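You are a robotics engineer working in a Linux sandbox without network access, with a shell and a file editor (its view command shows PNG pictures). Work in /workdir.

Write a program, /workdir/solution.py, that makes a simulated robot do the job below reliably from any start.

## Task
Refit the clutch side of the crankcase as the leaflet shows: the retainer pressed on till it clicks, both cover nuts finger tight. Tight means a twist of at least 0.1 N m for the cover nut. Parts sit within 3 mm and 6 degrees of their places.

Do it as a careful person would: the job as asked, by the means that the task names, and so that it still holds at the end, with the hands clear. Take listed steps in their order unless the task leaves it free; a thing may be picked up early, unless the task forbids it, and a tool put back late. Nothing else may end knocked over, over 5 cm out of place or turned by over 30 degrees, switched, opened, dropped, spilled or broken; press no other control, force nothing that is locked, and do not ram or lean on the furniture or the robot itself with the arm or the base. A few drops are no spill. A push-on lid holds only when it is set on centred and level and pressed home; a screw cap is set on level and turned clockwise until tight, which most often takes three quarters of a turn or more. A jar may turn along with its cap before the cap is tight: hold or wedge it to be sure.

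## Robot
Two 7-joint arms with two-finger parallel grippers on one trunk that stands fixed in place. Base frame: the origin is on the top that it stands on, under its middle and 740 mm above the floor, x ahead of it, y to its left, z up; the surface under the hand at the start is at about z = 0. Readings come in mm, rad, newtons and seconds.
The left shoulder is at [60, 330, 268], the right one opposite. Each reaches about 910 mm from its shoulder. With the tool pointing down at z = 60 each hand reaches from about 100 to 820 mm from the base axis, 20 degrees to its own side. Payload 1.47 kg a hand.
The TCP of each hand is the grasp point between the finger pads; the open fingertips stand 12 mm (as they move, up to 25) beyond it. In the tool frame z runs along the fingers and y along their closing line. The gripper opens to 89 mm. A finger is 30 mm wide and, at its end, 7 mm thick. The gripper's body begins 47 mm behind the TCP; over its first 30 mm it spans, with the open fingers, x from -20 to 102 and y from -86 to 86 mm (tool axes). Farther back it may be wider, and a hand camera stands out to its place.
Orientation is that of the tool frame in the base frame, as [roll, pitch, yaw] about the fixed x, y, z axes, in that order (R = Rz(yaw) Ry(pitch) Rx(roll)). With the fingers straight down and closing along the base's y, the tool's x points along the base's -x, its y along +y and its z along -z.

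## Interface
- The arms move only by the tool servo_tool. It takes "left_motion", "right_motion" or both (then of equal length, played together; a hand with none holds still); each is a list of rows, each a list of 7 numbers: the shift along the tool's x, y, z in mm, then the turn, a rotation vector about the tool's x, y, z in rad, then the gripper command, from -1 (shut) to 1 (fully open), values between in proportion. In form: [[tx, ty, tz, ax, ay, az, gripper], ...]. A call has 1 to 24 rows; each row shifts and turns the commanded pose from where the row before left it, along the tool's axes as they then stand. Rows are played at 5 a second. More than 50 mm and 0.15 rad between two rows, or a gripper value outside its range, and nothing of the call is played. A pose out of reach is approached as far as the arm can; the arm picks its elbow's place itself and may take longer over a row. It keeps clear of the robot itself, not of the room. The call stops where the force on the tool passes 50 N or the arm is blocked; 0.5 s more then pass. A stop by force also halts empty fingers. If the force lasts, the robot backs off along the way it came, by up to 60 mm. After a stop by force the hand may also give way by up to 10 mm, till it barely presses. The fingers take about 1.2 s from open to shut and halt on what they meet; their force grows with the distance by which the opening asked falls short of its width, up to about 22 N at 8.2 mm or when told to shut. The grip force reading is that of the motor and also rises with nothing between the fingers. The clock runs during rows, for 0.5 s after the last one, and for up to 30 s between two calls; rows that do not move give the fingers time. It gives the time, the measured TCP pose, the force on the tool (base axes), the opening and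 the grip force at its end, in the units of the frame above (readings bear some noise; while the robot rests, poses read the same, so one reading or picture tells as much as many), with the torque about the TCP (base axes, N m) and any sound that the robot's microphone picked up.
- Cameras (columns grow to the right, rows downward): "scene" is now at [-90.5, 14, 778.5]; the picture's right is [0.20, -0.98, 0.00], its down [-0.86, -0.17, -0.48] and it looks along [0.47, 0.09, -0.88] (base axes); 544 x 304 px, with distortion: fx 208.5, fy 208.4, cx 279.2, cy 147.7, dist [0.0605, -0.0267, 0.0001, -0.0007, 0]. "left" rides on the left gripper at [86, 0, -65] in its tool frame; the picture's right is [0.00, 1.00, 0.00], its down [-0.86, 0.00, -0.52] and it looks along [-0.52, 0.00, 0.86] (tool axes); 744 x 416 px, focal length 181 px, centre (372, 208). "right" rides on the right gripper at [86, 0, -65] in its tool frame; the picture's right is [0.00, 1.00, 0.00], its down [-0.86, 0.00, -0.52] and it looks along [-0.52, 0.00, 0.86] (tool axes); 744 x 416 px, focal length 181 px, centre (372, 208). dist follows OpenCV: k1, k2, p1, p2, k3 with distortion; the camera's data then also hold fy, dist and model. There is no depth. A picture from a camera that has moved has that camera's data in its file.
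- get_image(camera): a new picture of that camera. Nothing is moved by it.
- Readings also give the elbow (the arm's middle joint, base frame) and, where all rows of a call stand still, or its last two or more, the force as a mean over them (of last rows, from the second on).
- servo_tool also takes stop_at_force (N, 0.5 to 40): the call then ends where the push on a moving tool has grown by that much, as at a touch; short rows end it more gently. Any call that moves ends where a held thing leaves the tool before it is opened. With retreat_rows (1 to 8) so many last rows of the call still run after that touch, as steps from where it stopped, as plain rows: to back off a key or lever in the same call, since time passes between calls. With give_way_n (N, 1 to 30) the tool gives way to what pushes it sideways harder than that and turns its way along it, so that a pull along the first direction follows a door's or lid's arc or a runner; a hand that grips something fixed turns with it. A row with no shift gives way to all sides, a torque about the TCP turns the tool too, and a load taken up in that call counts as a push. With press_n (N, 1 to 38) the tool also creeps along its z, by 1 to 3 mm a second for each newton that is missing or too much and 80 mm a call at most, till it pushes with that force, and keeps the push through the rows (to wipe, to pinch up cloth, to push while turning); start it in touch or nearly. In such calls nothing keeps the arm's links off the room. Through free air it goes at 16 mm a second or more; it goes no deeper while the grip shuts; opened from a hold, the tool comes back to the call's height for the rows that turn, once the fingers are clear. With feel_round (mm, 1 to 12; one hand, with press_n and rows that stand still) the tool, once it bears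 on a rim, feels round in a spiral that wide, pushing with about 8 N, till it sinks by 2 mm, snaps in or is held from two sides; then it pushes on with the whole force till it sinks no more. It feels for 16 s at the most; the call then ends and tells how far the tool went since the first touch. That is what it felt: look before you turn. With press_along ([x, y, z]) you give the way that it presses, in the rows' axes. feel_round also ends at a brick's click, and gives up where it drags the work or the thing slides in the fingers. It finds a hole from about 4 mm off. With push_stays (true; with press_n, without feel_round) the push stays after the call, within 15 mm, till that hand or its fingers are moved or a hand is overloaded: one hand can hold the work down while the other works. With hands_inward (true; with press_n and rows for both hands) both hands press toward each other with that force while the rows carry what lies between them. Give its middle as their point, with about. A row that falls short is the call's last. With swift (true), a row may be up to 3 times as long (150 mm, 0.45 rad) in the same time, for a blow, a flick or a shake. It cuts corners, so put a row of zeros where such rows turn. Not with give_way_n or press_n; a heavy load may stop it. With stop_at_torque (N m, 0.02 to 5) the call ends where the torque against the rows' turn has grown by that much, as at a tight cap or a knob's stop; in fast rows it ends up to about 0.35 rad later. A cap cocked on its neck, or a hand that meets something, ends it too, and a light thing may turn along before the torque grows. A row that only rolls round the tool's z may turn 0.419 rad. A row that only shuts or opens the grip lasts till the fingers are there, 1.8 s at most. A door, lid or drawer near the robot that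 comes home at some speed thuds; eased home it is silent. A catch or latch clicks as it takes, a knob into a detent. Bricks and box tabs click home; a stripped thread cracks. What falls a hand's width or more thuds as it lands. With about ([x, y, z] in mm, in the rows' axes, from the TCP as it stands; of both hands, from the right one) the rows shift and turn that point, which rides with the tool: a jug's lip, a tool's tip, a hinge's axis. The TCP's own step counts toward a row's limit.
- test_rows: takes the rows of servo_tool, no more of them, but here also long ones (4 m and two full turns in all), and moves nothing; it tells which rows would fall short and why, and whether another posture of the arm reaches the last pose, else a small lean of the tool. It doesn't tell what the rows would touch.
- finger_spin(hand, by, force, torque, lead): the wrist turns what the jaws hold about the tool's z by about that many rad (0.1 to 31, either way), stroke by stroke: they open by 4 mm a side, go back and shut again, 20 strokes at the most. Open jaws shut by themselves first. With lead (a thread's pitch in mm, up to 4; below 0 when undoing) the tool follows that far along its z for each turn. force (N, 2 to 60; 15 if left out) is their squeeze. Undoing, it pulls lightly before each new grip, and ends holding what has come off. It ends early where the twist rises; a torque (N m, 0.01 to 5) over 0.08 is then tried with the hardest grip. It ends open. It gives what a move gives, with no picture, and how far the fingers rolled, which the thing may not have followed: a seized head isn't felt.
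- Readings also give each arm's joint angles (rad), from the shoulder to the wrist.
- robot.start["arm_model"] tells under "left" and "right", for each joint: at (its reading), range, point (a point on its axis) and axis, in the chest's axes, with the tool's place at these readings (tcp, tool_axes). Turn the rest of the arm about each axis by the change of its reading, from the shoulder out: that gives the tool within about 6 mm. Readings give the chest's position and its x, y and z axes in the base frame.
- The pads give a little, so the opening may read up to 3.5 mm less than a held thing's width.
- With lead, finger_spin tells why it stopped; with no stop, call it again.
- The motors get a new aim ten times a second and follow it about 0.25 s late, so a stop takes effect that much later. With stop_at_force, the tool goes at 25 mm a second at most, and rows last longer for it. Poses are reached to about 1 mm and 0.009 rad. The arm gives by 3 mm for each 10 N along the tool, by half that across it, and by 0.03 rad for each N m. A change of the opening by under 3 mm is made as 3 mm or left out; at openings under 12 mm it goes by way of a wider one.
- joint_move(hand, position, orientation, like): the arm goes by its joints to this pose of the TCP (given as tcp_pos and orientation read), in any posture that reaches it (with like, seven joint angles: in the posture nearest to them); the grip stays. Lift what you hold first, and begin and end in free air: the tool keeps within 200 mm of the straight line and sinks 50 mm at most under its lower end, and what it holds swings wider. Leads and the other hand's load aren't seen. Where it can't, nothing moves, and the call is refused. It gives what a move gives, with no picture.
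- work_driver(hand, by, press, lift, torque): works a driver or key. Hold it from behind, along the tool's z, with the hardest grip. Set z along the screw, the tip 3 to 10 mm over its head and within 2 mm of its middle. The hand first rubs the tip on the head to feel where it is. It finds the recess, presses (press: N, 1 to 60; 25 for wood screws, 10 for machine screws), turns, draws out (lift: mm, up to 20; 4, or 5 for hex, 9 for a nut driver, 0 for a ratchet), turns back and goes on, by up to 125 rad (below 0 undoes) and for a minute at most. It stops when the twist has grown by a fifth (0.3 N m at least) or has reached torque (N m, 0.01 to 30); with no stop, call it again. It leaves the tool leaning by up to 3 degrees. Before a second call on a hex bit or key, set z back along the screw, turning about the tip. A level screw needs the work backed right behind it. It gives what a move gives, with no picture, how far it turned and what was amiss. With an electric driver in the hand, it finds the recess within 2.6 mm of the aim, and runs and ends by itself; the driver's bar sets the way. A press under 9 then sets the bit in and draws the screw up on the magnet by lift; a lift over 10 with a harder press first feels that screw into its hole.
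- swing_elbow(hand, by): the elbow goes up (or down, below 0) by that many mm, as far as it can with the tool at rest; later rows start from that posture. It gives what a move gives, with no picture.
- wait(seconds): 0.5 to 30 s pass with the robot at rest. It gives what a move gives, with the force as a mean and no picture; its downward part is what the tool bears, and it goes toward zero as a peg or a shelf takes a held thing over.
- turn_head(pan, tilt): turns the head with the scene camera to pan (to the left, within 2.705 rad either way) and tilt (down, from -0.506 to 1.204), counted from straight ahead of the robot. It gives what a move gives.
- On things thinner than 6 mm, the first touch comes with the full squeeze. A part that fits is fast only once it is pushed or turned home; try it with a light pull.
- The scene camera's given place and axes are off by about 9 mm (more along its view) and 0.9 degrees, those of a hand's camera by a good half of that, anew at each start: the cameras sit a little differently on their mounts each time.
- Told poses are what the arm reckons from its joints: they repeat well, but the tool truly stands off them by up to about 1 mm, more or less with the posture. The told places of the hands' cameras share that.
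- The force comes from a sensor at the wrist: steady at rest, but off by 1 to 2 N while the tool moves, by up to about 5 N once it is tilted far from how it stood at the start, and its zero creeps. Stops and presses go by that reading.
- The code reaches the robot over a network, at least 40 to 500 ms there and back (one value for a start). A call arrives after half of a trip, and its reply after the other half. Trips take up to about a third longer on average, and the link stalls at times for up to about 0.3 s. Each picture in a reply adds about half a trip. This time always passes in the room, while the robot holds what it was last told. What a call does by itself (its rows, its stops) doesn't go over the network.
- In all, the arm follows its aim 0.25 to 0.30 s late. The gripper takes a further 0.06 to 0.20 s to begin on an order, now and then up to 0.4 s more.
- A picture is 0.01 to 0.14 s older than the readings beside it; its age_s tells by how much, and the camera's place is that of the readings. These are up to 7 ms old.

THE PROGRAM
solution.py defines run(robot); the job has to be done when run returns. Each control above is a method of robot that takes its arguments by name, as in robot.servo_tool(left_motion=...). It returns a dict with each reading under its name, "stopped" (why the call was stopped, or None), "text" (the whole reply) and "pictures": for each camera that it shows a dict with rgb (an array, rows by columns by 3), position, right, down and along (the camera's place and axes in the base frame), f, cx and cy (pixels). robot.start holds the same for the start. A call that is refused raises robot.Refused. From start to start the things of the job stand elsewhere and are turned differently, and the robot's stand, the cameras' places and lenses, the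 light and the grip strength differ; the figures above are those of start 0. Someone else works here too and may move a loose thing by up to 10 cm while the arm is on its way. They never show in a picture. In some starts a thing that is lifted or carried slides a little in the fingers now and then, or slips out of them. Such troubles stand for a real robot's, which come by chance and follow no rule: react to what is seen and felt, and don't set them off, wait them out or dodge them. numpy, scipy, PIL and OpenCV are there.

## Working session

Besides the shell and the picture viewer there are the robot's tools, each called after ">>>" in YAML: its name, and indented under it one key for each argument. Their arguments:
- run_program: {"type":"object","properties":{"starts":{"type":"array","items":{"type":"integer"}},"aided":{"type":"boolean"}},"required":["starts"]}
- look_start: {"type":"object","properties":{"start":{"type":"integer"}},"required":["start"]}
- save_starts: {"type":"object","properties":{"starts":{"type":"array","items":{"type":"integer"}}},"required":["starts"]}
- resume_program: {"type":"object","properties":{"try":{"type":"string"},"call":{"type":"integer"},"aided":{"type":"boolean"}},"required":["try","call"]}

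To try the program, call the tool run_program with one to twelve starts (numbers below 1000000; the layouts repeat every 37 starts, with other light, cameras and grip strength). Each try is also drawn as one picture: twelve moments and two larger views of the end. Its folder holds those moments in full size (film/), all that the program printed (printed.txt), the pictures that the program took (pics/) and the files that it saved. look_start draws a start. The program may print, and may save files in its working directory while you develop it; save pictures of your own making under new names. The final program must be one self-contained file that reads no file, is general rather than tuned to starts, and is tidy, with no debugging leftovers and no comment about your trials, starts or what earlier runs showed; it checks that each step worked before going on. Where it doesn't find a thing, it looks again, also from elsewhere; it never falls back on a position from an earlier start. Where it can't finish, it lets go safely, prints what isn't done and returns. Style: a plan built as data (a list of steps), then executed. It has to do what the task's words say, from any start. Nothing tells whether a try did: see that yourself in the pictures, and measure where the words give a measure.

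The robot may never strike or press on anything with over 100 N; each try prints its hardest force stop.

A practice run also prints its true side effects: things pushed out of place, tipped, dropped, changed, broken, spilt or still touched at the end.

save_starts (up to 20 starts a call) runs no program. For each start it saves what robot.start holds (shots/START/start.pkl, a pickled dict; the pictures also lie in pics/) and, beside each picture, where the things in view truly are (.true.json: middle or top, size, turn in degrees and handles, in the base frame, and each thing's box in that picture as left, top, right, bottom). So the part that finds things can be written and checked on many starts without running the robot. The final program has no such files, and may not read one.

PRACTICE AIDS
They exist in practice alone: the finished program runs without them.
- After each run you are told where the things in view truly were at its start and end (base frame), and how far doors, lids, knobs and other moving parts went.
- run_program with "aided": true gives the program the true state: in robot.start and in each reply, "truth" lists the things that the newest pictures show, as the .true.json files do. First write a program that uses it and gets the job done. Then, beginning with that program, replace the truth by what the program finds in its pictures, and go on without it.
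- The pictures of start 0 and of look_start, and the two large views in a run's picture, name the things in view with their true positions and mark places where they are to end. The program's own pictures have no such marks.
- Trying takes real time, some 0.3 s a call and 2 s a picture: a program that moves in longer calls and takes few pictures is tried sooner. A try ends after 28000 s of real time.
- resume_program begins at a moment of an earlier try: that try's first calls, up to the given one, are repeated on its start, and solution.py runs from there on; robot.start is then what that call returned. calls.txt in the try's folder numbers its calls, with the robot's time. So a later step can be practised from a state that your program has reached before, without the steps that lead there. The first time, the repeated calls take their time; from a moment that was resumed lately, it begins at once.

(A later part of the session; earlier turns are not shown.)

```bash
cd /workdir/runs; grep -A30 "STEP cover" 023_start63/debug.txt | cut -c1-230 | head -48; echo; grep -A22 "STEP retainer" 023_start71/debug.txt | cut -c1-260 | head -26
```

```text
STEP cover on the studs 415
  inspect cover 0.79 0.79 [318.5  61.5   1.1] tilt 0.4 yaw -0.8
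  bad posture
  bad posture
  bad posture
  bad posture
  bad posture
  bad posture
  bad posture
  bad posture
  bad posture
  inspect cover 0.83 0.75 [318.6  61.7   1.2] tilt 0.2 yaw -0.8
  grip cost 1.60 lean -0.30 tool [318.2  61.   49.2] tilt 162.8 yaw -119.5 held [13.42  0.   46.01] open 64.5 later 0.0
  wound [ 2.79  0.48 -2.5   2.85  0.3   1.02 -0.28] [210.53   0.23  83.88   0.03  -0.3   -0.01]
!! cover on the studs: the arm is wound up
  unwound [-0.27 -0.17 -0.01  1.55 -0.    1.76  0.01]
STEP cover on the studs 457
  bad posture
!! cover on the studs: stopped in row 20 (right hand): the arm was blocked (forearm on something outside); the commanded pose is now the measured one
STEP cover on the studs 464
!! cover on the studs: stopped in row 2 (right hand): the arm was blocked (forearm on something outside); the commanded pose is now the measured one
STEP cover on the studs 468
!! cover on the studs: stopped in row 5 (right hand): the arm was blocked (forearm on something outside); the commanded pose is now the measured one
STEP cover on the studs 472
!! cover on the studs: stopped in row 7 (right hand): the arm was blocked (forearm on something outside); the commanded pose is now the measured one
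STEP cover on the studs 477
  inspect cover 0.79 0.79 [318.7  62.    1. ] tilt 0.2 yaw -0.8
  inspect cover 0.81 0.74 [318.9  61.9   0.9] tilt 0.2 yaw -0.8
  grip cost 1.60 lean -0.30 tool [318.5  61.2  48.8] tilt 162.8 yaw -119.5 held [13.42  0.   46.01] open 64.5 later 0.0
  again [0.45 0.08 0.  ] 0.72
  shut 50.2 [1.3  0.35 0.71] [-2.5 -1.4  7.1]
  again [0.6 0.1 0. ] 0.7
  held [12.53 -0.13 47.46]
  hover slid [ 0.1  -0.05 -0.17] [-0.26  0.    0.23] 0.65 case [0.17 0.17 0.  ] 0.59 open 50.2
  lowered [ 0.4  0.2 72.8] tilt 0.2 yaw -0.3 True
  check [-0.2  1.  72. ] tilt 0.0 yaw -0.4 0.69 proud -0.7 23.6
STEP first cover nut tight 536
  inspect cover nut 0.56 0.56 [114.9  93.1   0.6] tilt 0.0 yaw -139.6
  inspect cover nut 0.62 0.61 [115.   92.9  -0.2] tilt 0.0 yaw -80.5
  grip cost 2.55 lean -0.00 tool [118.5 102.3  27.8] tilt 180.0 yaw 69.5 held [-10.     0.    27.96] open 27.0 later 0.0
  again [-0.07 -0.15  0.  ] 0.01
!! first cover nut tight: it is no longer where it was
STEP first cover nut tight 561
  inspect cover nut 0.02 0.02 [116.6  83.3   5.6] tilt 0.0 yaw -45.4
  inspect cover nut 0.42 0.46 [167.1 -56.8  18.4] tilt 23.2 yaw -105.7
  inspect cover nut 0.17 0.06 [165.1 -50.9  28.3] tilt 96.2 yaw 30.6
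  inspect cover nut 0.52 0.52 [171.6 126.7   2.1] tilt 0.0 yaw -115.3
  inspect cover nut 0.56 0.51 [172.3 126.7  -1.1] tilt 0.0 yaw -127.6

STEP retainer pressed on 294
  inspect retainer 0.65 0.69 [ 15.3 -71.    7.7] tilt 36.1 yaw 90.2
  inspect retainer 0.62 0.55 [ 15.1 -71.1   7.5] tilt 35.6 yaw 93.7
  test_rows [124.28  -0.36  44.74  -1.16   0.08   0.7 ] [ 1.27 -0.89 -0.27  3.07 -0.4   1.24 -0.41] left hand would fall short: row 12, 13, 14, 15, 16 (row 12: the arm would meet the robot's body; short by 27.0 mm and 0.0 rad; no clear posture reaches the last
  test_rows [121.57  -0.39  43.84   1.34   0.03   0.82] [ 1.27 -0.89 -0.27  3.07 -0.4   1.24 -0.41] left hand would fall short: row 15, 16, 17, 18, 19, 20, 21, 22, 23 (row 15: the arm would meet the robot's body; short by 7.0 mm and 0.105 rad; no clear posture
  test_rows [128.11  -0.44  41.62   1.79   0.03   1.05] [ 1.27 -0.89 -0.27  3.07 -0.4   1.24 -0.41] left hand would fall short: row 16, 17, 18, 19, 20, 21, 22, 23 (row 16: the arm would meet the robot's body; short by 12.0 mm and 0.227 rad; no clear posture re
  test_rows [117.91  -0.42  41.69   1.23   0.22   0.99] [ 1.27 -0.89 -0.27  3.07 -0.4   1.24 -0.41] left hand would fall short: row 14, 15, 16, 17, 18, 19, 20, 21, 22, 23 (row 14: the arm would meet the robot's body; short by 6.0 mm and 0.087 rad; no clear pos
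  test_rows [121.57  -0.39  43.84   1.34   0.03   0.82] [ 1.27 -0.89 -0.27  3.07 -0.4   1.24 -0.41] left hand would fall short: row 15, 16, 17, 18, 19, 20, 21, 22, 23 (row 15: the arm would meet the robot's body; short by 7.0 mm and 0.105 rad; no clear posture
  test_rows [128.11  -0.44  41.62   1.79   0.03   1.05] [ 1.27 -0.89 -0.27  3.07 -0.4   1.24 -0.41] left hand would fall short: row 16, 17, 18, 19, 20, 21, 22, 23 (row 16: the arm would meet the robot's body; short by 12.0 mm and 0.227 rad; no clear posture re
  test_rows [124.28  -0.36  44.74  -1.16   0.08   0.7 ] [ 1.27 -0.89 -0.27  3.07 -0.4   1.24 -0.41] left hand would fall short: row 12, 13, 14, 15, 16 (row 12: the arm would meet the robot's body; short by 27.0 mm and 0.0 rad; no clear posture reaches the last
  test_rows [119.87  -0.41  40.73  -2.38  -0.28   0.29] [ 1.27 -0.89 -0.27  3.07 -0.4   1.24 -0.41] left hand would fall short: row 14, 15 (row 14: the arm would meet the robot's body; short by 15.0 mm and 0.0 rad; no clear posture reaches the last pose from h
  test_rows [124.28  -0.36  44.74  -1.16   0.08   0.7 ] [ 1.27 -0.89 -0.27  3.07 -0.4   1.24 -0.41] left hand would fall short: row 12, 13, 14, 15, 16 (row 12: the arm would meet the robot's body; short by 27.0 mm and 0.0 rad; no clear posture reaches the last
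  test_rows [121.13  -0.32  44.56  -0.98   0.09   0.55] [ 1.27 -0.89 -0.27  3.07 -0.4   1.24 -0.41] left hand would fall short: row 12, 13, 14, 15, 16, 17, 18 (row 12: the arm would meet the robot's body; short by 10.0 mm and 0.0 rad; no clear posture reaches 
  test_rows [119.87  -0.41  40.73  -2.38  -0.28   0.29] [ 1.27 -0.89 -0.27  3.07 -0.4   1.24 -0.41] left hand would fall short: row 14, 15 (row 14: the arm would meet the robot's body; short by 15.0 mm and 0.0 rad; no clear posture reaches the last pose from h
  drag [ 18.2 -84.9  40.7] tilt 157.1 yaw 89.9 [ 56.44 -56.7    0.  ]
  press 4 {'stop_at_force': 15} [  76.1 -141.3   31.3] tilt 157.1 yaw 90.0 None []
!! retainer pressed on: stopped in row 5 (left hand): the arm was blocked (arm near the robot's body); the commanded pose is now the measured one
STEP retainer pressed on 339
  inspect retainer 0.01 0.01 [  77.2 -123.6    6. ] tilt 0.0 yaw 89.9
  test_rows [ 65.61  -0.62 221.88   0.     0.3    0.  ] [ 1.51 -1.22 -1.37  2.86 -0.72  1.49 -1.97] left hand would fall short: row 9, 10, 11, 12, 13, 14, 15, 16, 17, 18, 19, 20, 21, 22, 23 (row 9: the arm would meet the robot's body; short by 5.0 mm and 0.14 
  test_rows [ 69.26  -0.62 214.83   0.    -0.25   0.  ] [ 1.51 -1.22 -1.37  2.86 -0.72  1.49 -1.97] left hand would fall short: row 10, 11, 12, 13, 14, 15, 16, 17, 18, 19, 20, 21, 22, 23 (row 10: the arm would meet the robot's body; short by 2.0 mm and 0.052 r
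  test_rows [ 42.62  -0.62 217.98   0.     0.     0.  ] [ 1.51 -1.22 -1.37  2.86 -0.72  1.49 -1.97] left hand would fall short: row 9, 10, 11, 12, 13, 14, 15, 16, 17, 18, 19, 20, 21, 22, 23 (row 9: the arm would meet the robot's body; short by 7.0 mm and 0.157
  test_rows [ 25.61  -0.62 221.88   0.     0.3    0.  ] [ 1.51 -1.22 -1.37  2.86 -0.72  1.49 -1.97] left hand would fall short: row 8, 9, 10, 11, 12, 13, 14, 15, 16, 17, 18, 19, 20, 21, 22, 23 (row 8: the arm would meet the robot's body; short by 3.0 mm and 0.
  test_rows [ 29.26  -0.62 221.32   0.    -0.25  -0.  ] [ 1.51 -1.22 -1.37  2.86 -0.72  1.49 -1.97] left hand would fall short: row 9, 10, 11, 12, 13, 14, 15, 16, 17, 18, 19, 20, 21, 22, 23 (row 9: the arm would meet the robot's body; short by 3.0 mm and 0.052
  test_rows [  2.62  -0.62 217.98   0.     0.     0.  ] [ 1.51 -1.22 -1.37  2.86 -0.72  1.49 -1.97] left hand would fall short: row 8, 9, 10, 11, 12, 13, 14, 15, 16, 17, 18, 19, 20, 21, 22, 23 (row 8: the arm would meet the robot's body; short by 13.0 mm and 0
  test_rows [ 18.11  -0.92 221.88  -0.     0.3   -0.  ] [ 0.82 -0.95 -0.22  2.99 -0.16  1.35  0.15] left hand would fall short: row 3, 4, 5, 6, 7, 8 (row 3: the arm would meet the robot's body; short by 11.0 mm and 0.035 rad; no clear posture reaches the last 
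```

```bash
cd /workdir/runs; grep -v "test_rows\|no route\|bad posture" 023_start57/debug.txt | cut -c1-250 | awk '/^seen/ || /STEP first/{f=1} /STEP needle/{f=0} f' | head -70; grep "test_rows" 023_start57/debug.txt | cut -c1-270 | sed -n '1,3p;100,102p'
```

```text
seen cover on the studs [413.6 185.9   1.1] tilt 0.5 yaw -104.5
seen side plate on the studs [ 146.2 -148.1   21.6] tilt 1.2 yaw 3.4
seen clutch drum on the bearing [-155.5  111.9    5.5] tilt 10.4 yaw 116.7
seen rim sprocket on the splines [-190.2  -85.3    8.7] tilt 29.5 yaw 80.2
seen retainer pressed on [-315.7  149.6    0.5] tilt 7.1 yaw 87.8
seen needle bearing on the shaft [-237.3   25.7   10.2] tilt 0.0 yaw 92.6
seen first cover nut tight [ -26.3 -278.1   20.9] tilt 101.9 yaw -7.8
seen second cover nut tight [131.7 167.1  -0.1] tilt 0.0 yaw 151.0
STEP first cover nut tight 507
  inspect cover nut 0.3 0.34 [ -31.6 -265.5   12.4] tilt 25.3 yaw 101.5
  inspect cover nut 0.28 0.31 [ -35.6 -268.2   20.7] tilt 33.6 yaw 146.0
  inspect cover nut 0.02 0.06 [ 574.  -231.6   16.4] tilt 100.5 yaw 30.3
  comb 0.19 [ -23.7 -278.    18.2] tilt 91.7 yaw 134.7
  comb 0.21 [ -49.8 -251.    10.4] tilt 32.3 yaw 71.1
  comb 0.22 [   3.5 -272.2   16.4] tilt 74.0 yaw 114.7
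  comb 0.22 [   5.1 -271.5   13.7] tilt 55.8 yaw 83.6
  comb 0.2 [ -57.9 -243.5    9. ] tilt 27.1 yaw 104.5
  comb 0.31 [  28.9 -219.7   18.4] tilt 79.1 yaw 130.3
  comb 0.21 [ -80.3 -212.1   18.5] tilt 71.6 yaw 159.5
  inspect cover nut 0.41 0.45 [  20.1 -229.3   21.7] tilt 24.5 yaw 94.2
  inspect cover nut 0.0 0.0 [  22.  -223.3   10. ] tilt 0.0 yaw 120.2
  inspect cover nut 0.17 0.21 [   0.3 -255.9   25.5] tilt 97.3 yaw -176.6
  inspect cover nut 0.29 0.33 [-253.7  226.9    7.7] tilt 69.3 yaw 86.3
  wound [ 2.15 -0.58 -2.72  1.69 -0.07  1.17  0.62] [524.5    0.57  89.89   0.62  -0.25  -0.17]
!! first cover nut tight: the arm is wound up
  unwound [ 0.12 -0.16  0.01  1.54  0.    1.77 -0.  ]
STEP first cover nut tight 656
  inspect cover nut 0.31 0.35 [-254.8  227.6    8.6] tilt 80.2 yaw 82.9
  inspect cover nut 0.31 0.42 [-251.6  228.5    3.6] tilt 15.8 yaw 92.3
  inspect cover nut 0.43 0.47 [131.6 166.9  -3.4] tilt 0.0 yaw 87.2
  inspect cover nut 0.58 0.56 [131.8 167.7   0.3] tilt 0.0 yaw 87.3
  grip cost 1.49 lean -0.00 tool [131.8 167.7  28.2] tilt 180.0 yaw -62.7 held [ 0.    0.   27.96] open 27.0 later 0.3
  again [-0.44  0.28  0.  ] 0.68
  shut 13.1 [ 0.64 -0.13  0.86] [ 0.4 -0.1  0.1]
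  again [ 0.42 -0.27  0.  ] 0.34
  held [ 0.34 -0.11 28.57]
  hover slid [-0.1   0.21  0.  ] [ 0.   -0.    1.34] 0.37 case [ 0.38 -0.09  0.  ] 0.65 open 13.1
  lowered [ 70.2   0.1 102.8] tilt 0.2 yaw -150.2 True
  spin [ 70.5   0.8 126.9] tilt 179.5 yaw -152.3 None ['fingers rolled: 19.373'] 21.7
  spin [ 70.1   0.7 121.8] tilt 179.3 yaw -136.2 None ['fingers rolled: 18.937'] 21.7
  spin [ 70.4   0.5 121.9] tilt 179.4 yaw -21.4 None ['fingers rolled: 8.255'] 21.7
  spin [ 69.6   0.9 121.8] tilt 179.0 yaw -18.9 None ['fingers rolled: 6.056'] 21.7
!! first cover nut tight: it did not come tight
STEP first cover nut tight 997
  inspect cover nut 0.66 0.66 [70.8  0.8 99.3] tilt 0.0 yaw 127.4
  inspect cover nut 0.59 0.63 [70.8  0.2 94.7] tilt 4.4 yaw 128.2
  grip cost 10.48 lean -0.15 tool [ 71.6   1.2 123.6] tilt 175.6 yaw 24.7 held [ 0.99 -0.   28.89] open 27.0 later inf
  again [0.25 0.43 0.25] 0.58
  shut 14.4 [0.22 0.13 0.2 ] [ 0.  -0.2  0.4]
  again [-0.27  0.18  0.  ] 0.34
  held [ 0.38 -0.17 29.23]
  spin [ 72.2   1.1 126.2] tilt 173.4 yaw 10.1 it turns too hard, or the strokes slip, at about 0.21 N m ['fingers rolled: -6.894'] 23.2
!! first cover nut tight: it does not come off the stud
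STEP first cover nut tight 1105
  inspect cover nut 0.66 0.66 [70.9  0.9 98.8] tilt 0.0 yaw 130.8
  inspect cover nut 0.6 0.63 [70.1  0.3 94.8] tilt 0.0 yaw 130.3
  grip cost 10.57 lean -0.00 tool [ 70.1   0.3 122.7] tilt 180.0 yaw -19.7 held [ 0.    0.   27.96] open 27.0 later inf
  again [-0.    0.11  0.  ] 0.64
  shut 13.1 [ 0.17  0.56 -0.3 ] [-2.6  0.9  1.1]
  again [0.36 0.4  0.  ] 0.25
  held [-0.29 -0.05 27.72]
  spin [ 70.6   0.1 125.5] tilt 179.8 yaw -88.4 None ['fingers rolled: -17.645'] 21.7
  spin [ 70.8   0.1 128.6] tilt 179.4 yaw -88.2 None ['fingers rolled: -15.708'] 21.7
  spin [ 71.4   0.4 134.6] tilt 179.5 yaw -88.4 it has come off its thread and is still held ['fingers rolled: -6.283'] 13.1
!! first cover nut tight: there is no place to set it down
!! first cover nut tight: there is no place to set it down
!! first cover nut tight: there is no place to set it down
!! first cover nut tight: there is no place to set it down
  lowered [ 70.5   0.6 101.7] tilt 0.5 yaw 61.1 True
STEP first cover nut tight 1348
  test_rows [ 26.61  -0.4  221.88   0.     0.3   -0.  ] [-0.45 -0.89  0.13  2.8   0.1   1.23 -0.1 ] left hand would fall short: row 6, 7, 8, 9, 10 (row 6: the arm would meet the robot's body; short by 22.0 mm and 0.07 rad; no clear posture reaches the last pose from her
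  test_rows [  3.61  -0.4  217.98   0.     0.     0.  ] [-0.45 -0.89  0.13  2.8   0.1   1.23 -0.1 ] left hand would fall short: row 6, 7, 8, 9, 10 (row 6: the arm would meet the robot's body; short by 24.0 mm and 0.07 rad; no clear posture reaches the last pose from her
  test_rows [ 66.61  -0.4  221.88   0.     0.3   -0.  ] [-0.45 -0.89  0.13  2.8   0.1   1.23 -0.1 ] left hand would fall short: row 6, 7, 8, 9, 10 (row 6: the arm would meet the robot's body; short by 4.0 mm and 0.017 rad; no clear posture reaches the last pose from her
  test_rows [238.54  -0.34 148.23   0.     0.     0.  ] [-0.35 -1.22  0.67  2.83  0.62  1.46  3.01] left hand would fall short: row 5, 6, 7, 8, 9, 10, 11, 12, 13, 14, 15, 16, 17, 18, 19, 20, 21 (row 5: the arm would meet the robot's body; short by 3.0 mm and 0.14 rad; a
  test_rows [198.54  -0.34 148.23   0.     0.     0.  ] [-0.35 -1.22  0.67  2.83  0.62  1.46  3.01] left hand would fall short: row 1, 2, 3, 4, 5, 6, 7, 8, 9, 10, 11, 12, 13, 14, 15, 16, 17, 18, 19, 20, 21 (row 1: the arm would meet the robot's body; short by 1.0 mm and
  test_rows [145.18  -0.34 171.54   0.    -0.25   0.  ] [-0.35 -1.22  0.67  2.83  0.62  1.46  3.01] left hand would fall short: row 1, 2, 3, 4, 5, 6, 7, 8, 9, 10, 11, 12, 13, 14, 15, 16, 17, 18, 19, 20, 21, 22, 23 (row 1: the arm would meet the robot's body; short by 3.
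```

View /workdir/runs/023_start57/film.png

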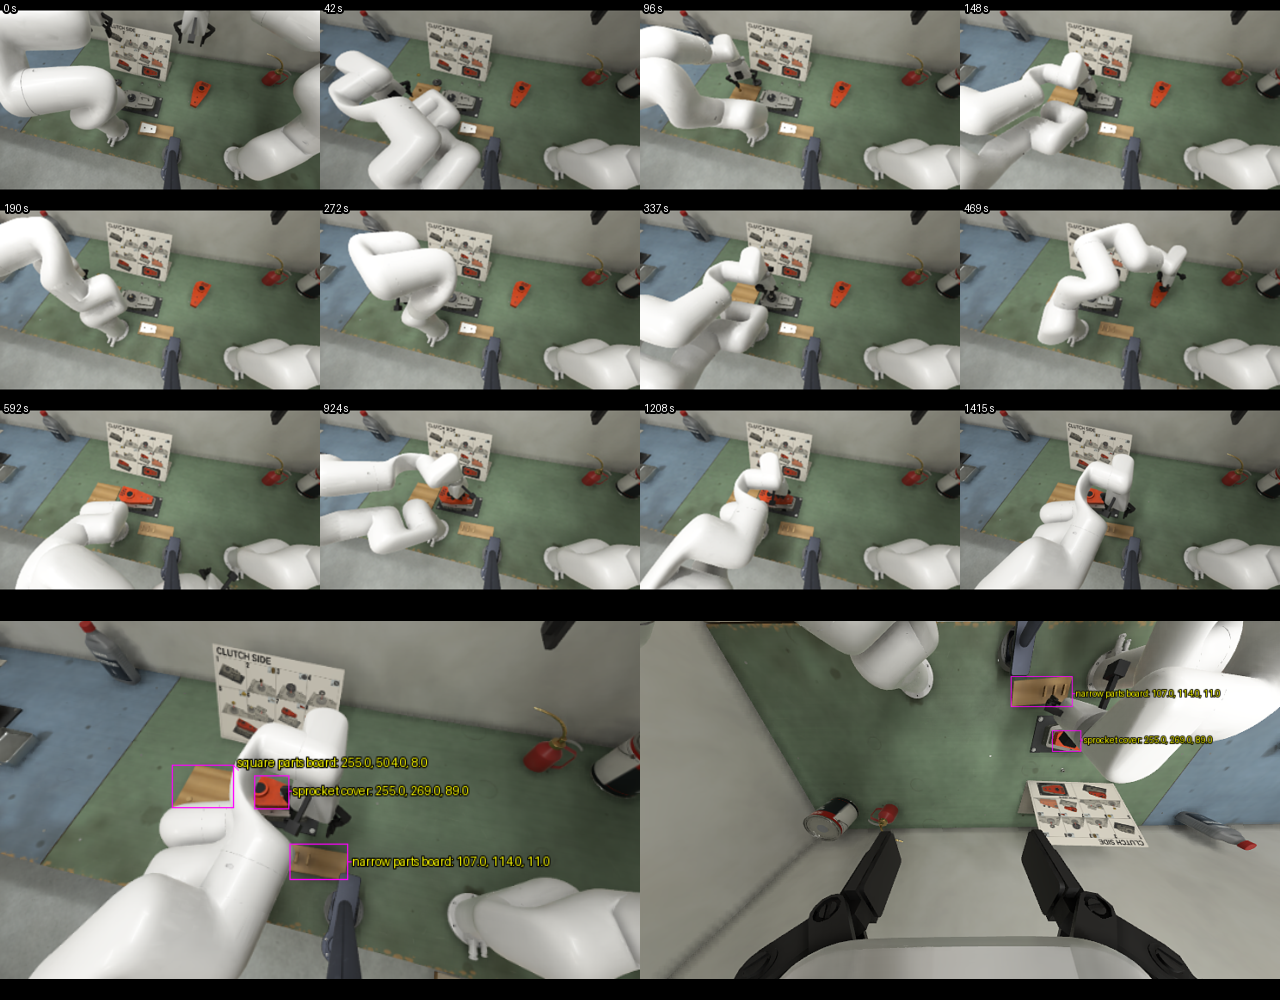

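```bash
cd /workdir/dev; wc -l p*.py; cat build.py; ls /workdir
```

```text
  435 p10_job.py
  172 p1_geom.py
  111 p2_shapes.py
  289 p3_vision.py
  187 p4_hand.py
  128 p5_room.py
   47 p6_look.py
  235 p7_find.py
  202 p8_bench.py
   94 p9_grip.py
 1900 total
"""python build.py [final] [drop=name,name]: concatenates the parts into ../solution.py"""
import sys,re,glob
final='final' in sys.argv
files=sorted(glob.glob('/workdir/dev/p[0-9]*_*.py'),key=lambda f:int(re.search(r'/p(\d+)_',f).group(1)))
parts=[]
for f in files:
    s=open(f).read()
    if '#---\n' in s: s=s.split('#---\n',1)[1]
    parts.append(s.strip('\n')+'\n')
s='\n\n'.join(parts)
if final:
    s=''.join(l for l in s.splitlines(True) if '#dbg' not in l)
    assert 'log(' not in re.sub(r'np\.log\(','',s)
else:
    s+='''

import pickle
np.set_printoptions(precision=2,suppress=True,linewidth=200)
cv2.setNumThreads(1)
TAG=['']
def log(*a):
    if a[0]=='STEP': TAG[0]=a[1]
    print(*a,file=_dbg,flush=True)
_dbg=open('debug.txt','w');_print=print
def print(*a,**k):
    _print(*a,**k)
    if 'file' not in k: _print('!!',*a,file=_dbg,flush=True)
_f=open('log.stream','wb');_look=Hand.look
def _logged(h):
    s=_look(h)
    pickle.dump(dict(tag=TAG[0],hand=h.name,told=s.told,rgb=s.rgb.astype(np.uint8),eye=h.eye.copy(),opening=h.opening,time=h.reply['time'],held=h.load and h.load.held,grey=h.grey),_f);_f.flush()
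    return s
Hand.look=_logged
'''
    for a in sys.argv:
        if a.startswith('drop='):
            s+='''
# practice only: lets a part go on its way to the seat, once, to exercise the recovery
DROP=%r;_rng=np.random.default_rng();_done=set();_line_up=Fitter.line_up
def _dropping(f,step):
    if step in _done or not any(d in step.part.name for d in DROP): return _line_up(f,step)
    _done.add(step);hand=f.hand;travel=f.room.travel
    def cut(hand,end,opening=None,rest=1):
        route=f.room.route(hand,end);n=len(route)
        k=int(_rng.integers(max(n-6,1),n+1) if _rng.random()<0.5 else _rng.integers(1,n+1))
        rows=hand.rows(route[:k]+route[k-1:k]*2)
        for r in rows[-4:]: r[6]=min(2*(hand.opening+9)/89-1,1)
        for i in range(0,len(rows),24): hand.note(hand.robot.servo_tool(**{hand.name+'_motion':rows[i:i+24]}))
        log('  DROP',k,n,f.bench.say(hand.pose@hand.load.held),round(hand.reply['time']))
        load,hand.load=hand.load,None;hand.rise(25);hand.set_opening(0);hand.load=load
        raise Mishap('TEST DROP')
    f.room.travel=cut
    try: return _line_up(f,step)
    finally: f.room.travel=travel
Fitter.line_up=_dropping
'''%(a[5:].split(','),)
out=[a for a in sys.argv[1:] if a.endswith('.py')]
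open(out[0] if out else '/workdir/solution.py','w').write(s)
compile(s,'solution.py','exec');print(len(s.splitlines()),'lines')
dev
pics
runs
shots
solution.py
start0
tmp
```

```bash
cd /workdir/dev; cat p1_geom.py p4_hand.py
```

```text
from dataclasses import dataclass
from functools import lru_cache
from itertools import product
from typing import Callable

import cv2
import numpy as np
from scipy import ndimage, optimize
from scipy.spatial.transform import Rotation

UP = np.array([0.0, 0.0, 1.0])


# ---------------------------------------------------------------- poses (4 x 4, mm)

def frame(at=(0, 0, 0), turn=(0, 0, 0)):
    """The pose with its origin at `at`, turned by a rotation vector or matrix."""
    pose = np.eye(4)
    turn = np.asarray(turn, float)
    pose[:3, :3] = turn if turn.ndim == 2 else cv2.Rodrigues(turn)[0]
    pose[:3, 3] = at
    return pose


def inverse(pose):
    return frame(-pose[:3, :3].T @ pose[:3, 3], pose[:3, :3].T)


def carry(pose, points):
    return np.asarray(points, float) @ pose[:3, :3].T + pose[:3, 3]


def nudged(pose, step):
    """The pose shifted by step[:3] and turned about its origin by step[3:], in the outer axes."""
    return frame(pose[:3, 3] + step[:3], frame(turn=step[3:6])[:3, :3] @ pose[:3, :3])


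def shifted(pose, by):
    pose = pose.copy()
    pose[..., :3, 3] += by
    return pose


def rotvec(matrix):
    return Rotation.from_matrix(matrix[:3, :3]).as_rotvec()


def heading(vector):
    return float(np.arctan2(vector[1], vector[0]))


def tilt_of(pose):
    return float(np.arccos(np.clip(pose[2, 2], -1, 1)))


def wrap(angle, period=2 * np.pi):
    return (angle + period / 2) % period - period / 2


def norm(vector):
    return np.linalg.norm(vector, axis=-1)


def polygon(radius, sides, at=(0, 0), phase=0.0):
    angle = phase + np.arange(sides) * 2 * np.pi / sides
    return np.c_[np.cos(angle), np.sin(angle)] * radius + at


def rectangle(x0, x1, y0, y1):
    return np.array([(x1, y0), (x1, y1), (x0, y1), (x0, y0)], float)


def mirrored(half):
    """A counter-clockwise outline from its corners at y > 0, given by falling x."""
    return np.array(list(half) + [(x, -y) for x, y in reversed(half)], float)


# ---------------------------------------------------------------- shapes

class Shape:
    """The edges that a camera sees of a thing, and the convex solids that hide them."""

    def __init__(self, pitch):
        self.pitch = pitch
        self.edges = np.zeros((0, 7))        # point, tangent, shade
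        self.flanks = np.zeros((0, 4))       # point on a round solid's axis, radius
        self.solids = []                     # outline, foot, top
        self._faces = None

    def _add(self, points, tangents, z, dark):
        rows = np.zeros((len(points), 7))
        rows[:, :2], rows[:, 2], rows[:, 3:5], rows[:, 6] = points, z, tangents, dark
        self.edges = np.vstack([self.edges, rows])
        return self

    def line(self, a, b, z, dark=0, gap=0.0):
        a, b = np.asarray(a, float), np.asarray(b, float)
        length = norm(b - a)
        if length <= 2 * gap:
            return self
        count = max(1, round((length - 2 * gap) / self.pitch))
        along = gap + (np.arange(count) + 0.5) / count * (length - 2 * gap)
        return self._add(a + np.outer(along, b - a) / length, (b - a) / length, z, dark)

    def outline(self, corners, z, dark=0, gap=0.0):
        for a, b in zip(corners, np.roll(corners, -1, axis=0)):
            self.line(a, b, z, dark, gap)
        return self

    def circle(self, radius, z, at=(0, 0), dark=0, count=None, arc=(0, 2 * np.pi)):
        count = count or max(8, round((arc[1] - arc[0]) * radius / self.pitch))
        angle = arc[0] + (np.arange(count) + 0.5) / count * (arc[1] - arc[0])
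        out = np.c_[np.cos(angle), np.sin(angle)]
        return self._add(out * radius + at, out[:, ::-1] * (-1, 1), z, dark)

    def post(self, at, foot, top):
        count = round((top - foot) / self.pitch)
        heights = foot + (np.arange(count) + 0.5) / count * (top - foot)
        self.edges = np.vstack([self.edges, [(*at, z, 0, 0, 1, 0) for z in heights]])
        return self

    def block(self, corners, foot, top):
        self.solids.append((np.asarray(corners, float), foot, top))
        return self

    def rod(self, radius, foot, top, at=(0, 0), flanks=True, solid=True):
        count = round((top - foot) / self.pitch) if flanks else 0
        rows = [(*at, foot + (k + 0.5) / count * (top - foot), radius) for k in range(count)]
        self.flanks = np.vstack([self.flanks, np.reshape(rows, (-1, 4))])
        return self.block(polygon(radius, 16, at), foot, top) if solid else self

    def faces(self):
        """Per solid: the outward normals of its faces, and their distances from the origin."""
        if self._faces is None:
            most = max(len(corners) for corners, _, _ in self.solids) + 2
            self._faces = np.zeros((len(self.solids), most, 4))
            for faces, (corners, foot, top) in zip(self._faces, self.solids):
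                side = np.roll(corners, -1, axis=0) - corners
                out = side[:, ::-1] * (1, -1) / norm(side)[:, None]
                faces[:] = (0, 0, 1, top)
                faces[:len(out) + 1] = np.r_[np.c_[out, 0 * out[:, 0], (out * corners).sum(1)], [(0, 0, -1, -foot)]]
        return self._faces[..., :3], self._faces[..., 3]

    def hides(self, points, eye, skin=0.3):
        """Which of the points a solid hides from the eye; all in the shape's frame."""
        out, limit = self.faces()
        heights = out @ points.T
        rate = (out @ eye)[..., None] - heights
        when = (limit[..., None] - skin - heights) / np.where(np.abs(rate) < 1e-9, 1e-9, rate)
        return (np.where(rate <= -1e-9, when, 0).max(1) < np.where(rate > -1e-9, when, 1).min(1)).any(0)

    def seen_from(self, eye):
        """The edges that show from the eye, with the flanks of the round solids."""
        rows = [self.edges]
        toward = eye[:2] - self.flanks[:, :2]
        across = np.c_[-toward[:, 1], toward[:, 0]] / (norm(toward)[:, None] + 1e-9)
        steep = norm(toward) < 0.2 * np.abs(eye[2] - self.flanks[:, 2])
        for side in (1, -1):
            flank = np.zeros((len(toward), 7))
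            flank[:, :3], flank[:, 5] = self.flanks[:, :3], 1
            flank[:, :2] += side * across * self.flanks[:, 3:]
            rows.append(flank[~steep])
        rows = np.vstack(rows)
        return rows[self.shows(rows, eye)]

    def shows(self, rows, eye):
        side_in_view = np.cross(eye - rows[:, :3], rows[:, 3:6])[:, 2] > 0
        return ~self.hides(rows[:, :3], eye) & ~(side_in_view & (np.abs(rows[:, 6]) == 2))

    def corners(self):
        return np.vstack([np.c_[corners, np.full(len(corners), z)]
                          for corners, foot, top in self.solids for z in (foot, top)])
from p3_vision import *
#---
# ---------------------------------------------------------------- the hands

FULL_OPENING = 89.0
WRIST_BACK, WRIST_ASIDE = 247.0, 76.0        # from the TCP to the wrist's middle
WRIST_NEAR, WRIST_FAR = 118.0, 643.0         # from the shoulder to the wrist's middle
UPPER_ARM, FOREARM, ELBOW_BULK = 297.0, 351.0, 120.0
FOREARM_DROOP = 0.222                        # of the forearm's axis, from the line elbow to wrist
MOST_TURN = 2.8                              # of the camera, from the arm's outer side


class Mishap(Exception):
    """Something did not go as meant; the step starts afresh."""


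class Lost(Mishap):
    """A thing could not be found anywhere."""


def pointing_down(at, yaw, lean=0.0):
    """A tool pose with the camera on the side `yaw`; a lean above 0 lifts the camera."""
    return frame(at, UP * yaw) @ frame(turn=(0, -lean, 0)) @ np.diag((1.0, -1.0, -1.0, 1.0))


class Hand:
    def __init__(self, robot, name):
        self.robot, self.name = robot, name
        start = robot.start
        chest = frame(start["chest position"], np.transpose(start["chest axes"]))
        self.shoulder = carry(chest, start["arm_model"][name]["point"][1])
        self.eye, self.grey, self.offset = np.eye(4), np.zeros(3), np.zeros(3)
        self.asked, self.load = FULL_OPENING, None
        self.wall = None                     # a pose on the wall, with y pointing into it
        self.screens = {}                    # by name: the shapes, with poses, that block the view
        self.note(start)

    def note(self, reply):
        def reading(what):
            return np.array(reply[f"{self.name}_{what}"], float)

        turn = Rotation.from_euler("xyz", reading("orientation")).as_matrix()
        self.pose = frame(reading("tcp_pos") + self.offset, turn)
        self.opening, self.force = float(reading("gripper_width")), reading("wrist_force")
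        self.elbow, self.joints, self.reply = reading("elbow"), reading("joint angles"), reply

    def look(self):
        """A new picture; the camera's place also tells the tool's pose most exactly."""
        shot = Shot(self, self.robot.get_image(camera=self.name)["pictures"][self.name], self.opening)
        self.offset += shot.tool[:3, 3] - self.pose[:3, 3]
        self.pose = shot.tool
        shot.screens = list(self.screens.values())
        if self.load:
            shot.screens.append((self.load.part.shape, self.pose @ self.load.held))
        return shot

    def to_arm(self, poses):
        """Poses as the arm sees them: radius, bearing and height from the shoulder's axis,
        the camera's turn from the outer side, and the tool's lean outward and sideways."""
        out = poses[..., :3, 3] - self.shoulder
        bearing = np.arctan2(out[..., 1], out[..., 0])
        x, z = poses[..., :3, 0], poses[..., :3, 2]
        level = x[..., :2] + z[..., :2] * x[..., 2:] / (1.000001 - z[..., 2:])
        turn = wrap(np.arctan2(level[..., 1], level[..., 0]) - bearing)
        lean, way = np.arccos(np.clip(-z[..., 2], -1, 1)), np.arctan2(z[..., 1], z[..., 0]) - bearing
        return np.stack([norm(out[..., :2]), bearing, poses[..., 2, 3], turn,
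                         lean * np.cos(way), lean * np.sin(way)], -1)

    def from_arm(self, state):
        radius, bearing, z, turn, outward, sideways = state
        local = frame((radius, 0, z), (sideways, -outward, 0)) @ pointing_down((0, 0, 0), turn)
        return frame((*self.shoulder[:2], 0), UP * bearing) @ local

    def wrist(self, poses):
        along = poses[..., :3, 2]
        on_axis = poses[..., :3, 3] - WRIST_BACK * along
        inward = (self.shoulder - poses[..., :3, 3]) * (1, 1, 0)
        aside = inward + (along - UP) * (inward * along).sum(-1, keepdims=True) / (along[..., 2:] - 1)
        return on_axis + WRIST_ASIDE * aside / norm(aside)[..., None]

    def posture(self, poses):
        """With the elbow upright: its room from the wall, and the sine of the wrist's bend."""
        out = self.wrist(poses) - self.shoulder
        span, level = norm(out), norm(out[:, :2])
        rise = np.arctan2(out[:, 2], level) + np.arccos(
            np.clip((UPPER_ARM ** 2 + span ** 2 - FOREARM ** 2) / (2 * UPPER_ARM * span), -1, 1))
        ahead, forward = UPPER_ARM * np.cos(rise), out * (1, 1, 0) / level[:, None]
        slope = np.arctan2(out[:, 2] - UPPER_ARM * np.sin(rise), level - ahead) - FOREARM_DROOP
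        bend = (poses[:, :3, 2] * forward).sum(1) * np.sin(slope) - poses[:, 2, 2] * np.cos(slope)
        return -carry(inverse(self.wall), self.shoulder + forward * ahead[:, None])[:, 1] - ELBOW_BULK, bend

    def strain(self, poses):
        """About 0 for poses that the arm takes with ease, infinite for those out of reach."""
        span, turn = norm(self.wrist(poses) - self.shoulder), np.abs(self.to_arm(poses)[..., 3])
        room, bend = self.posture(poses)
        cost = (np.maximum(190 - span, 0) / 70 + np.maximum(138 - span, 0) / 20 + np.maximum(span - 610, 0) / 50
                + 0.5 * (turn / MOST_TURN) ** 2 + 4 * np.maximum(0.33 - bend, 0))
        fits = (span > WRIST_NEAR) & (span < WRIST_FAR) & (turn < MOST_TURN) & (room > 15) & (bend > 0.12)
        return np.where(fits, cost, np.inf)

    def swing(self, start, end, tuck=None, step=30.0):
        """Poses from one to the other round the shoulder, so the wrist never winds up.
        `tuck` gives a radius, and perhaps a turn of the camera, to keep on the way."""
        states = [self.to_arm(start), self.to_arm(end)]
        if tuck:
            states[1:1] = [np.array([tuck[0], state[1], max(state[2], 230), (*tuck, state[3])[1], 0, 0])
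                           for state in states]
        poses = [start]
        for a, b in zip(states, states[1:]):
            change = np.abs(b - a)
            length = norm(np.array([change[0], change[1] * max(a[0], b[0]), change[2]]))
            turn = abs(b[1] + b[3] - a[1] - a[3]) + norm(change[4:]) + change[1] * max(norm(a[4:]), norm(b[4:]))
            count = int(max(length / step, turn / 0.135)) + 1
            poses += [self.from_arm(a + (b - a) * (k + 1) / count) for k in range(count)]
        return np.array(poses)

    def rows(self, poses):
        poses = [self.pose] + list(poses)
        steps = [inverse(a) @ b for a, b in zip(poses, poses[1:])]
        grip = float(np.clip(2 * self.asked / FULL_OPENING - 1, -1, 1))
        return [[*map(float, step[:3, 3]), *map(float, rotvec(step)), grip] for step in steps]

    def can_follow(self, poses):
        if poses is None or np.min(self.posture(np.array(poses))) < 0:
            log("  no route" if poses is None else "  bad posture")  #dbg
            return False
        picked = np.unique(np.linspace(0, len(poses) - 1, 23).round().astype(int))
        try:
            reply = self.robot.test_rows(**{self.name + "_motion": self.rows([poses[k] for k in picked])})
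        except self.robot.Refused:
            return False
        if "every row is in reach" not in reply["text"]: log("  test_rows", self.to_arm(poses[-1]), self.joints, reply["text"][:200].replace("\n", " "))  #dbg
        return "every row is in reach" in reply["text"]

    def play(self, poses, rest=1, **options):
        """Runs through the poses and rests for some rows. Tells whether it got to the end."""
        poses = list(poses) or [self.pose]
        rows = self.rows(poses + poses[-1:] * rest)
        for first in range(0, len(rows), 24):
            self.note(self.robot.servo_tool(**{self.name + "_motion": rows[first:first + 24]}, **options))
            if self.load and not self.holds():
                raise Mishap("it slipped out of the fingers")
            if self.reply["stopped"] or "out of reach" in self.reply["text"]:
                return False
        return norm(self.pose[:3, 3] - poses[-1][:3, 3]) < 8 and np.abs(self.pose - poses[-1])[:3, :3].max() < 0.06

    def holds(self):
        return self.opening > self.load.width - 5 and "left the tool" not in self.reply["text"]

    def move(self, end, step=30.0, rest=1, **options):
        return self.play(straight(self.pose, end, step), rest, **options)

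    def rise(self, by, **options):
        return self.move(shifted(self.pose, UP * by), **options)

    def sink(self, end, step=1.5, force=4.0):
        """Goes gently down to a pose. Tells whether it got there without a touch."""
        return self.pose[2, 3] < end[2, 3] or self.move(end, step, stop_at_force=force)

    def set_opening(self, opening):
        self.asked = min(opening, FULL_OPENING)
        if not self.play([]):
            self.play([])

    def raise_elbow(self):
        """Brings the elbow back over the arm if it has swung out to the side."""
        across = np.cross(self.wrist(self.pose) - self.shoulder, UP)
        if abs((self.elbow - self.shoulder) @ across) > 70 * norm(across):
            self.note(self.robot.swing_elbow(hand=self.name, by=150))

    def wound_up(self):
        return abs(self.joints[2]) > 2.2 or abs(self.joints[4]) > 1.9 or self.joints[5] < -0.1

    def unwind(self, bearing):
        """Goes by the joints to a plain posture, high over the bench."""
        self.rise(max(380 - self.pose[2, 3], 0))
        pose = self.from_arm([400, bearing, 460, 0, 0, 0])
        like = [float(bearing if self.name == "right" else -bearing), -0.2, 0, 1.7, 0, 1.7, 0]
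        self.note(self.robot.joint_move(hand=self.name, position=pose[:3, 3].tolist(), like=like,
                                        orientation=Rotation.from_matrix(pose[:3, :3]).as_euler("xyz").tolist()))
        log("  unwound", self.joints)  #dbg


def straight(start, end, step=30.0):
    shift, turn = end[:3, 3] - start[:3, 3], rotvec(end[:3, :3] @ start[:3, :3].T)
    count = int(max(norm(shift) / step, norm(turn) / 0.135)) + 1
    return [nudged(start, np.r_[shift, turn] * (k + 1) / count) for k in range(count)]
```

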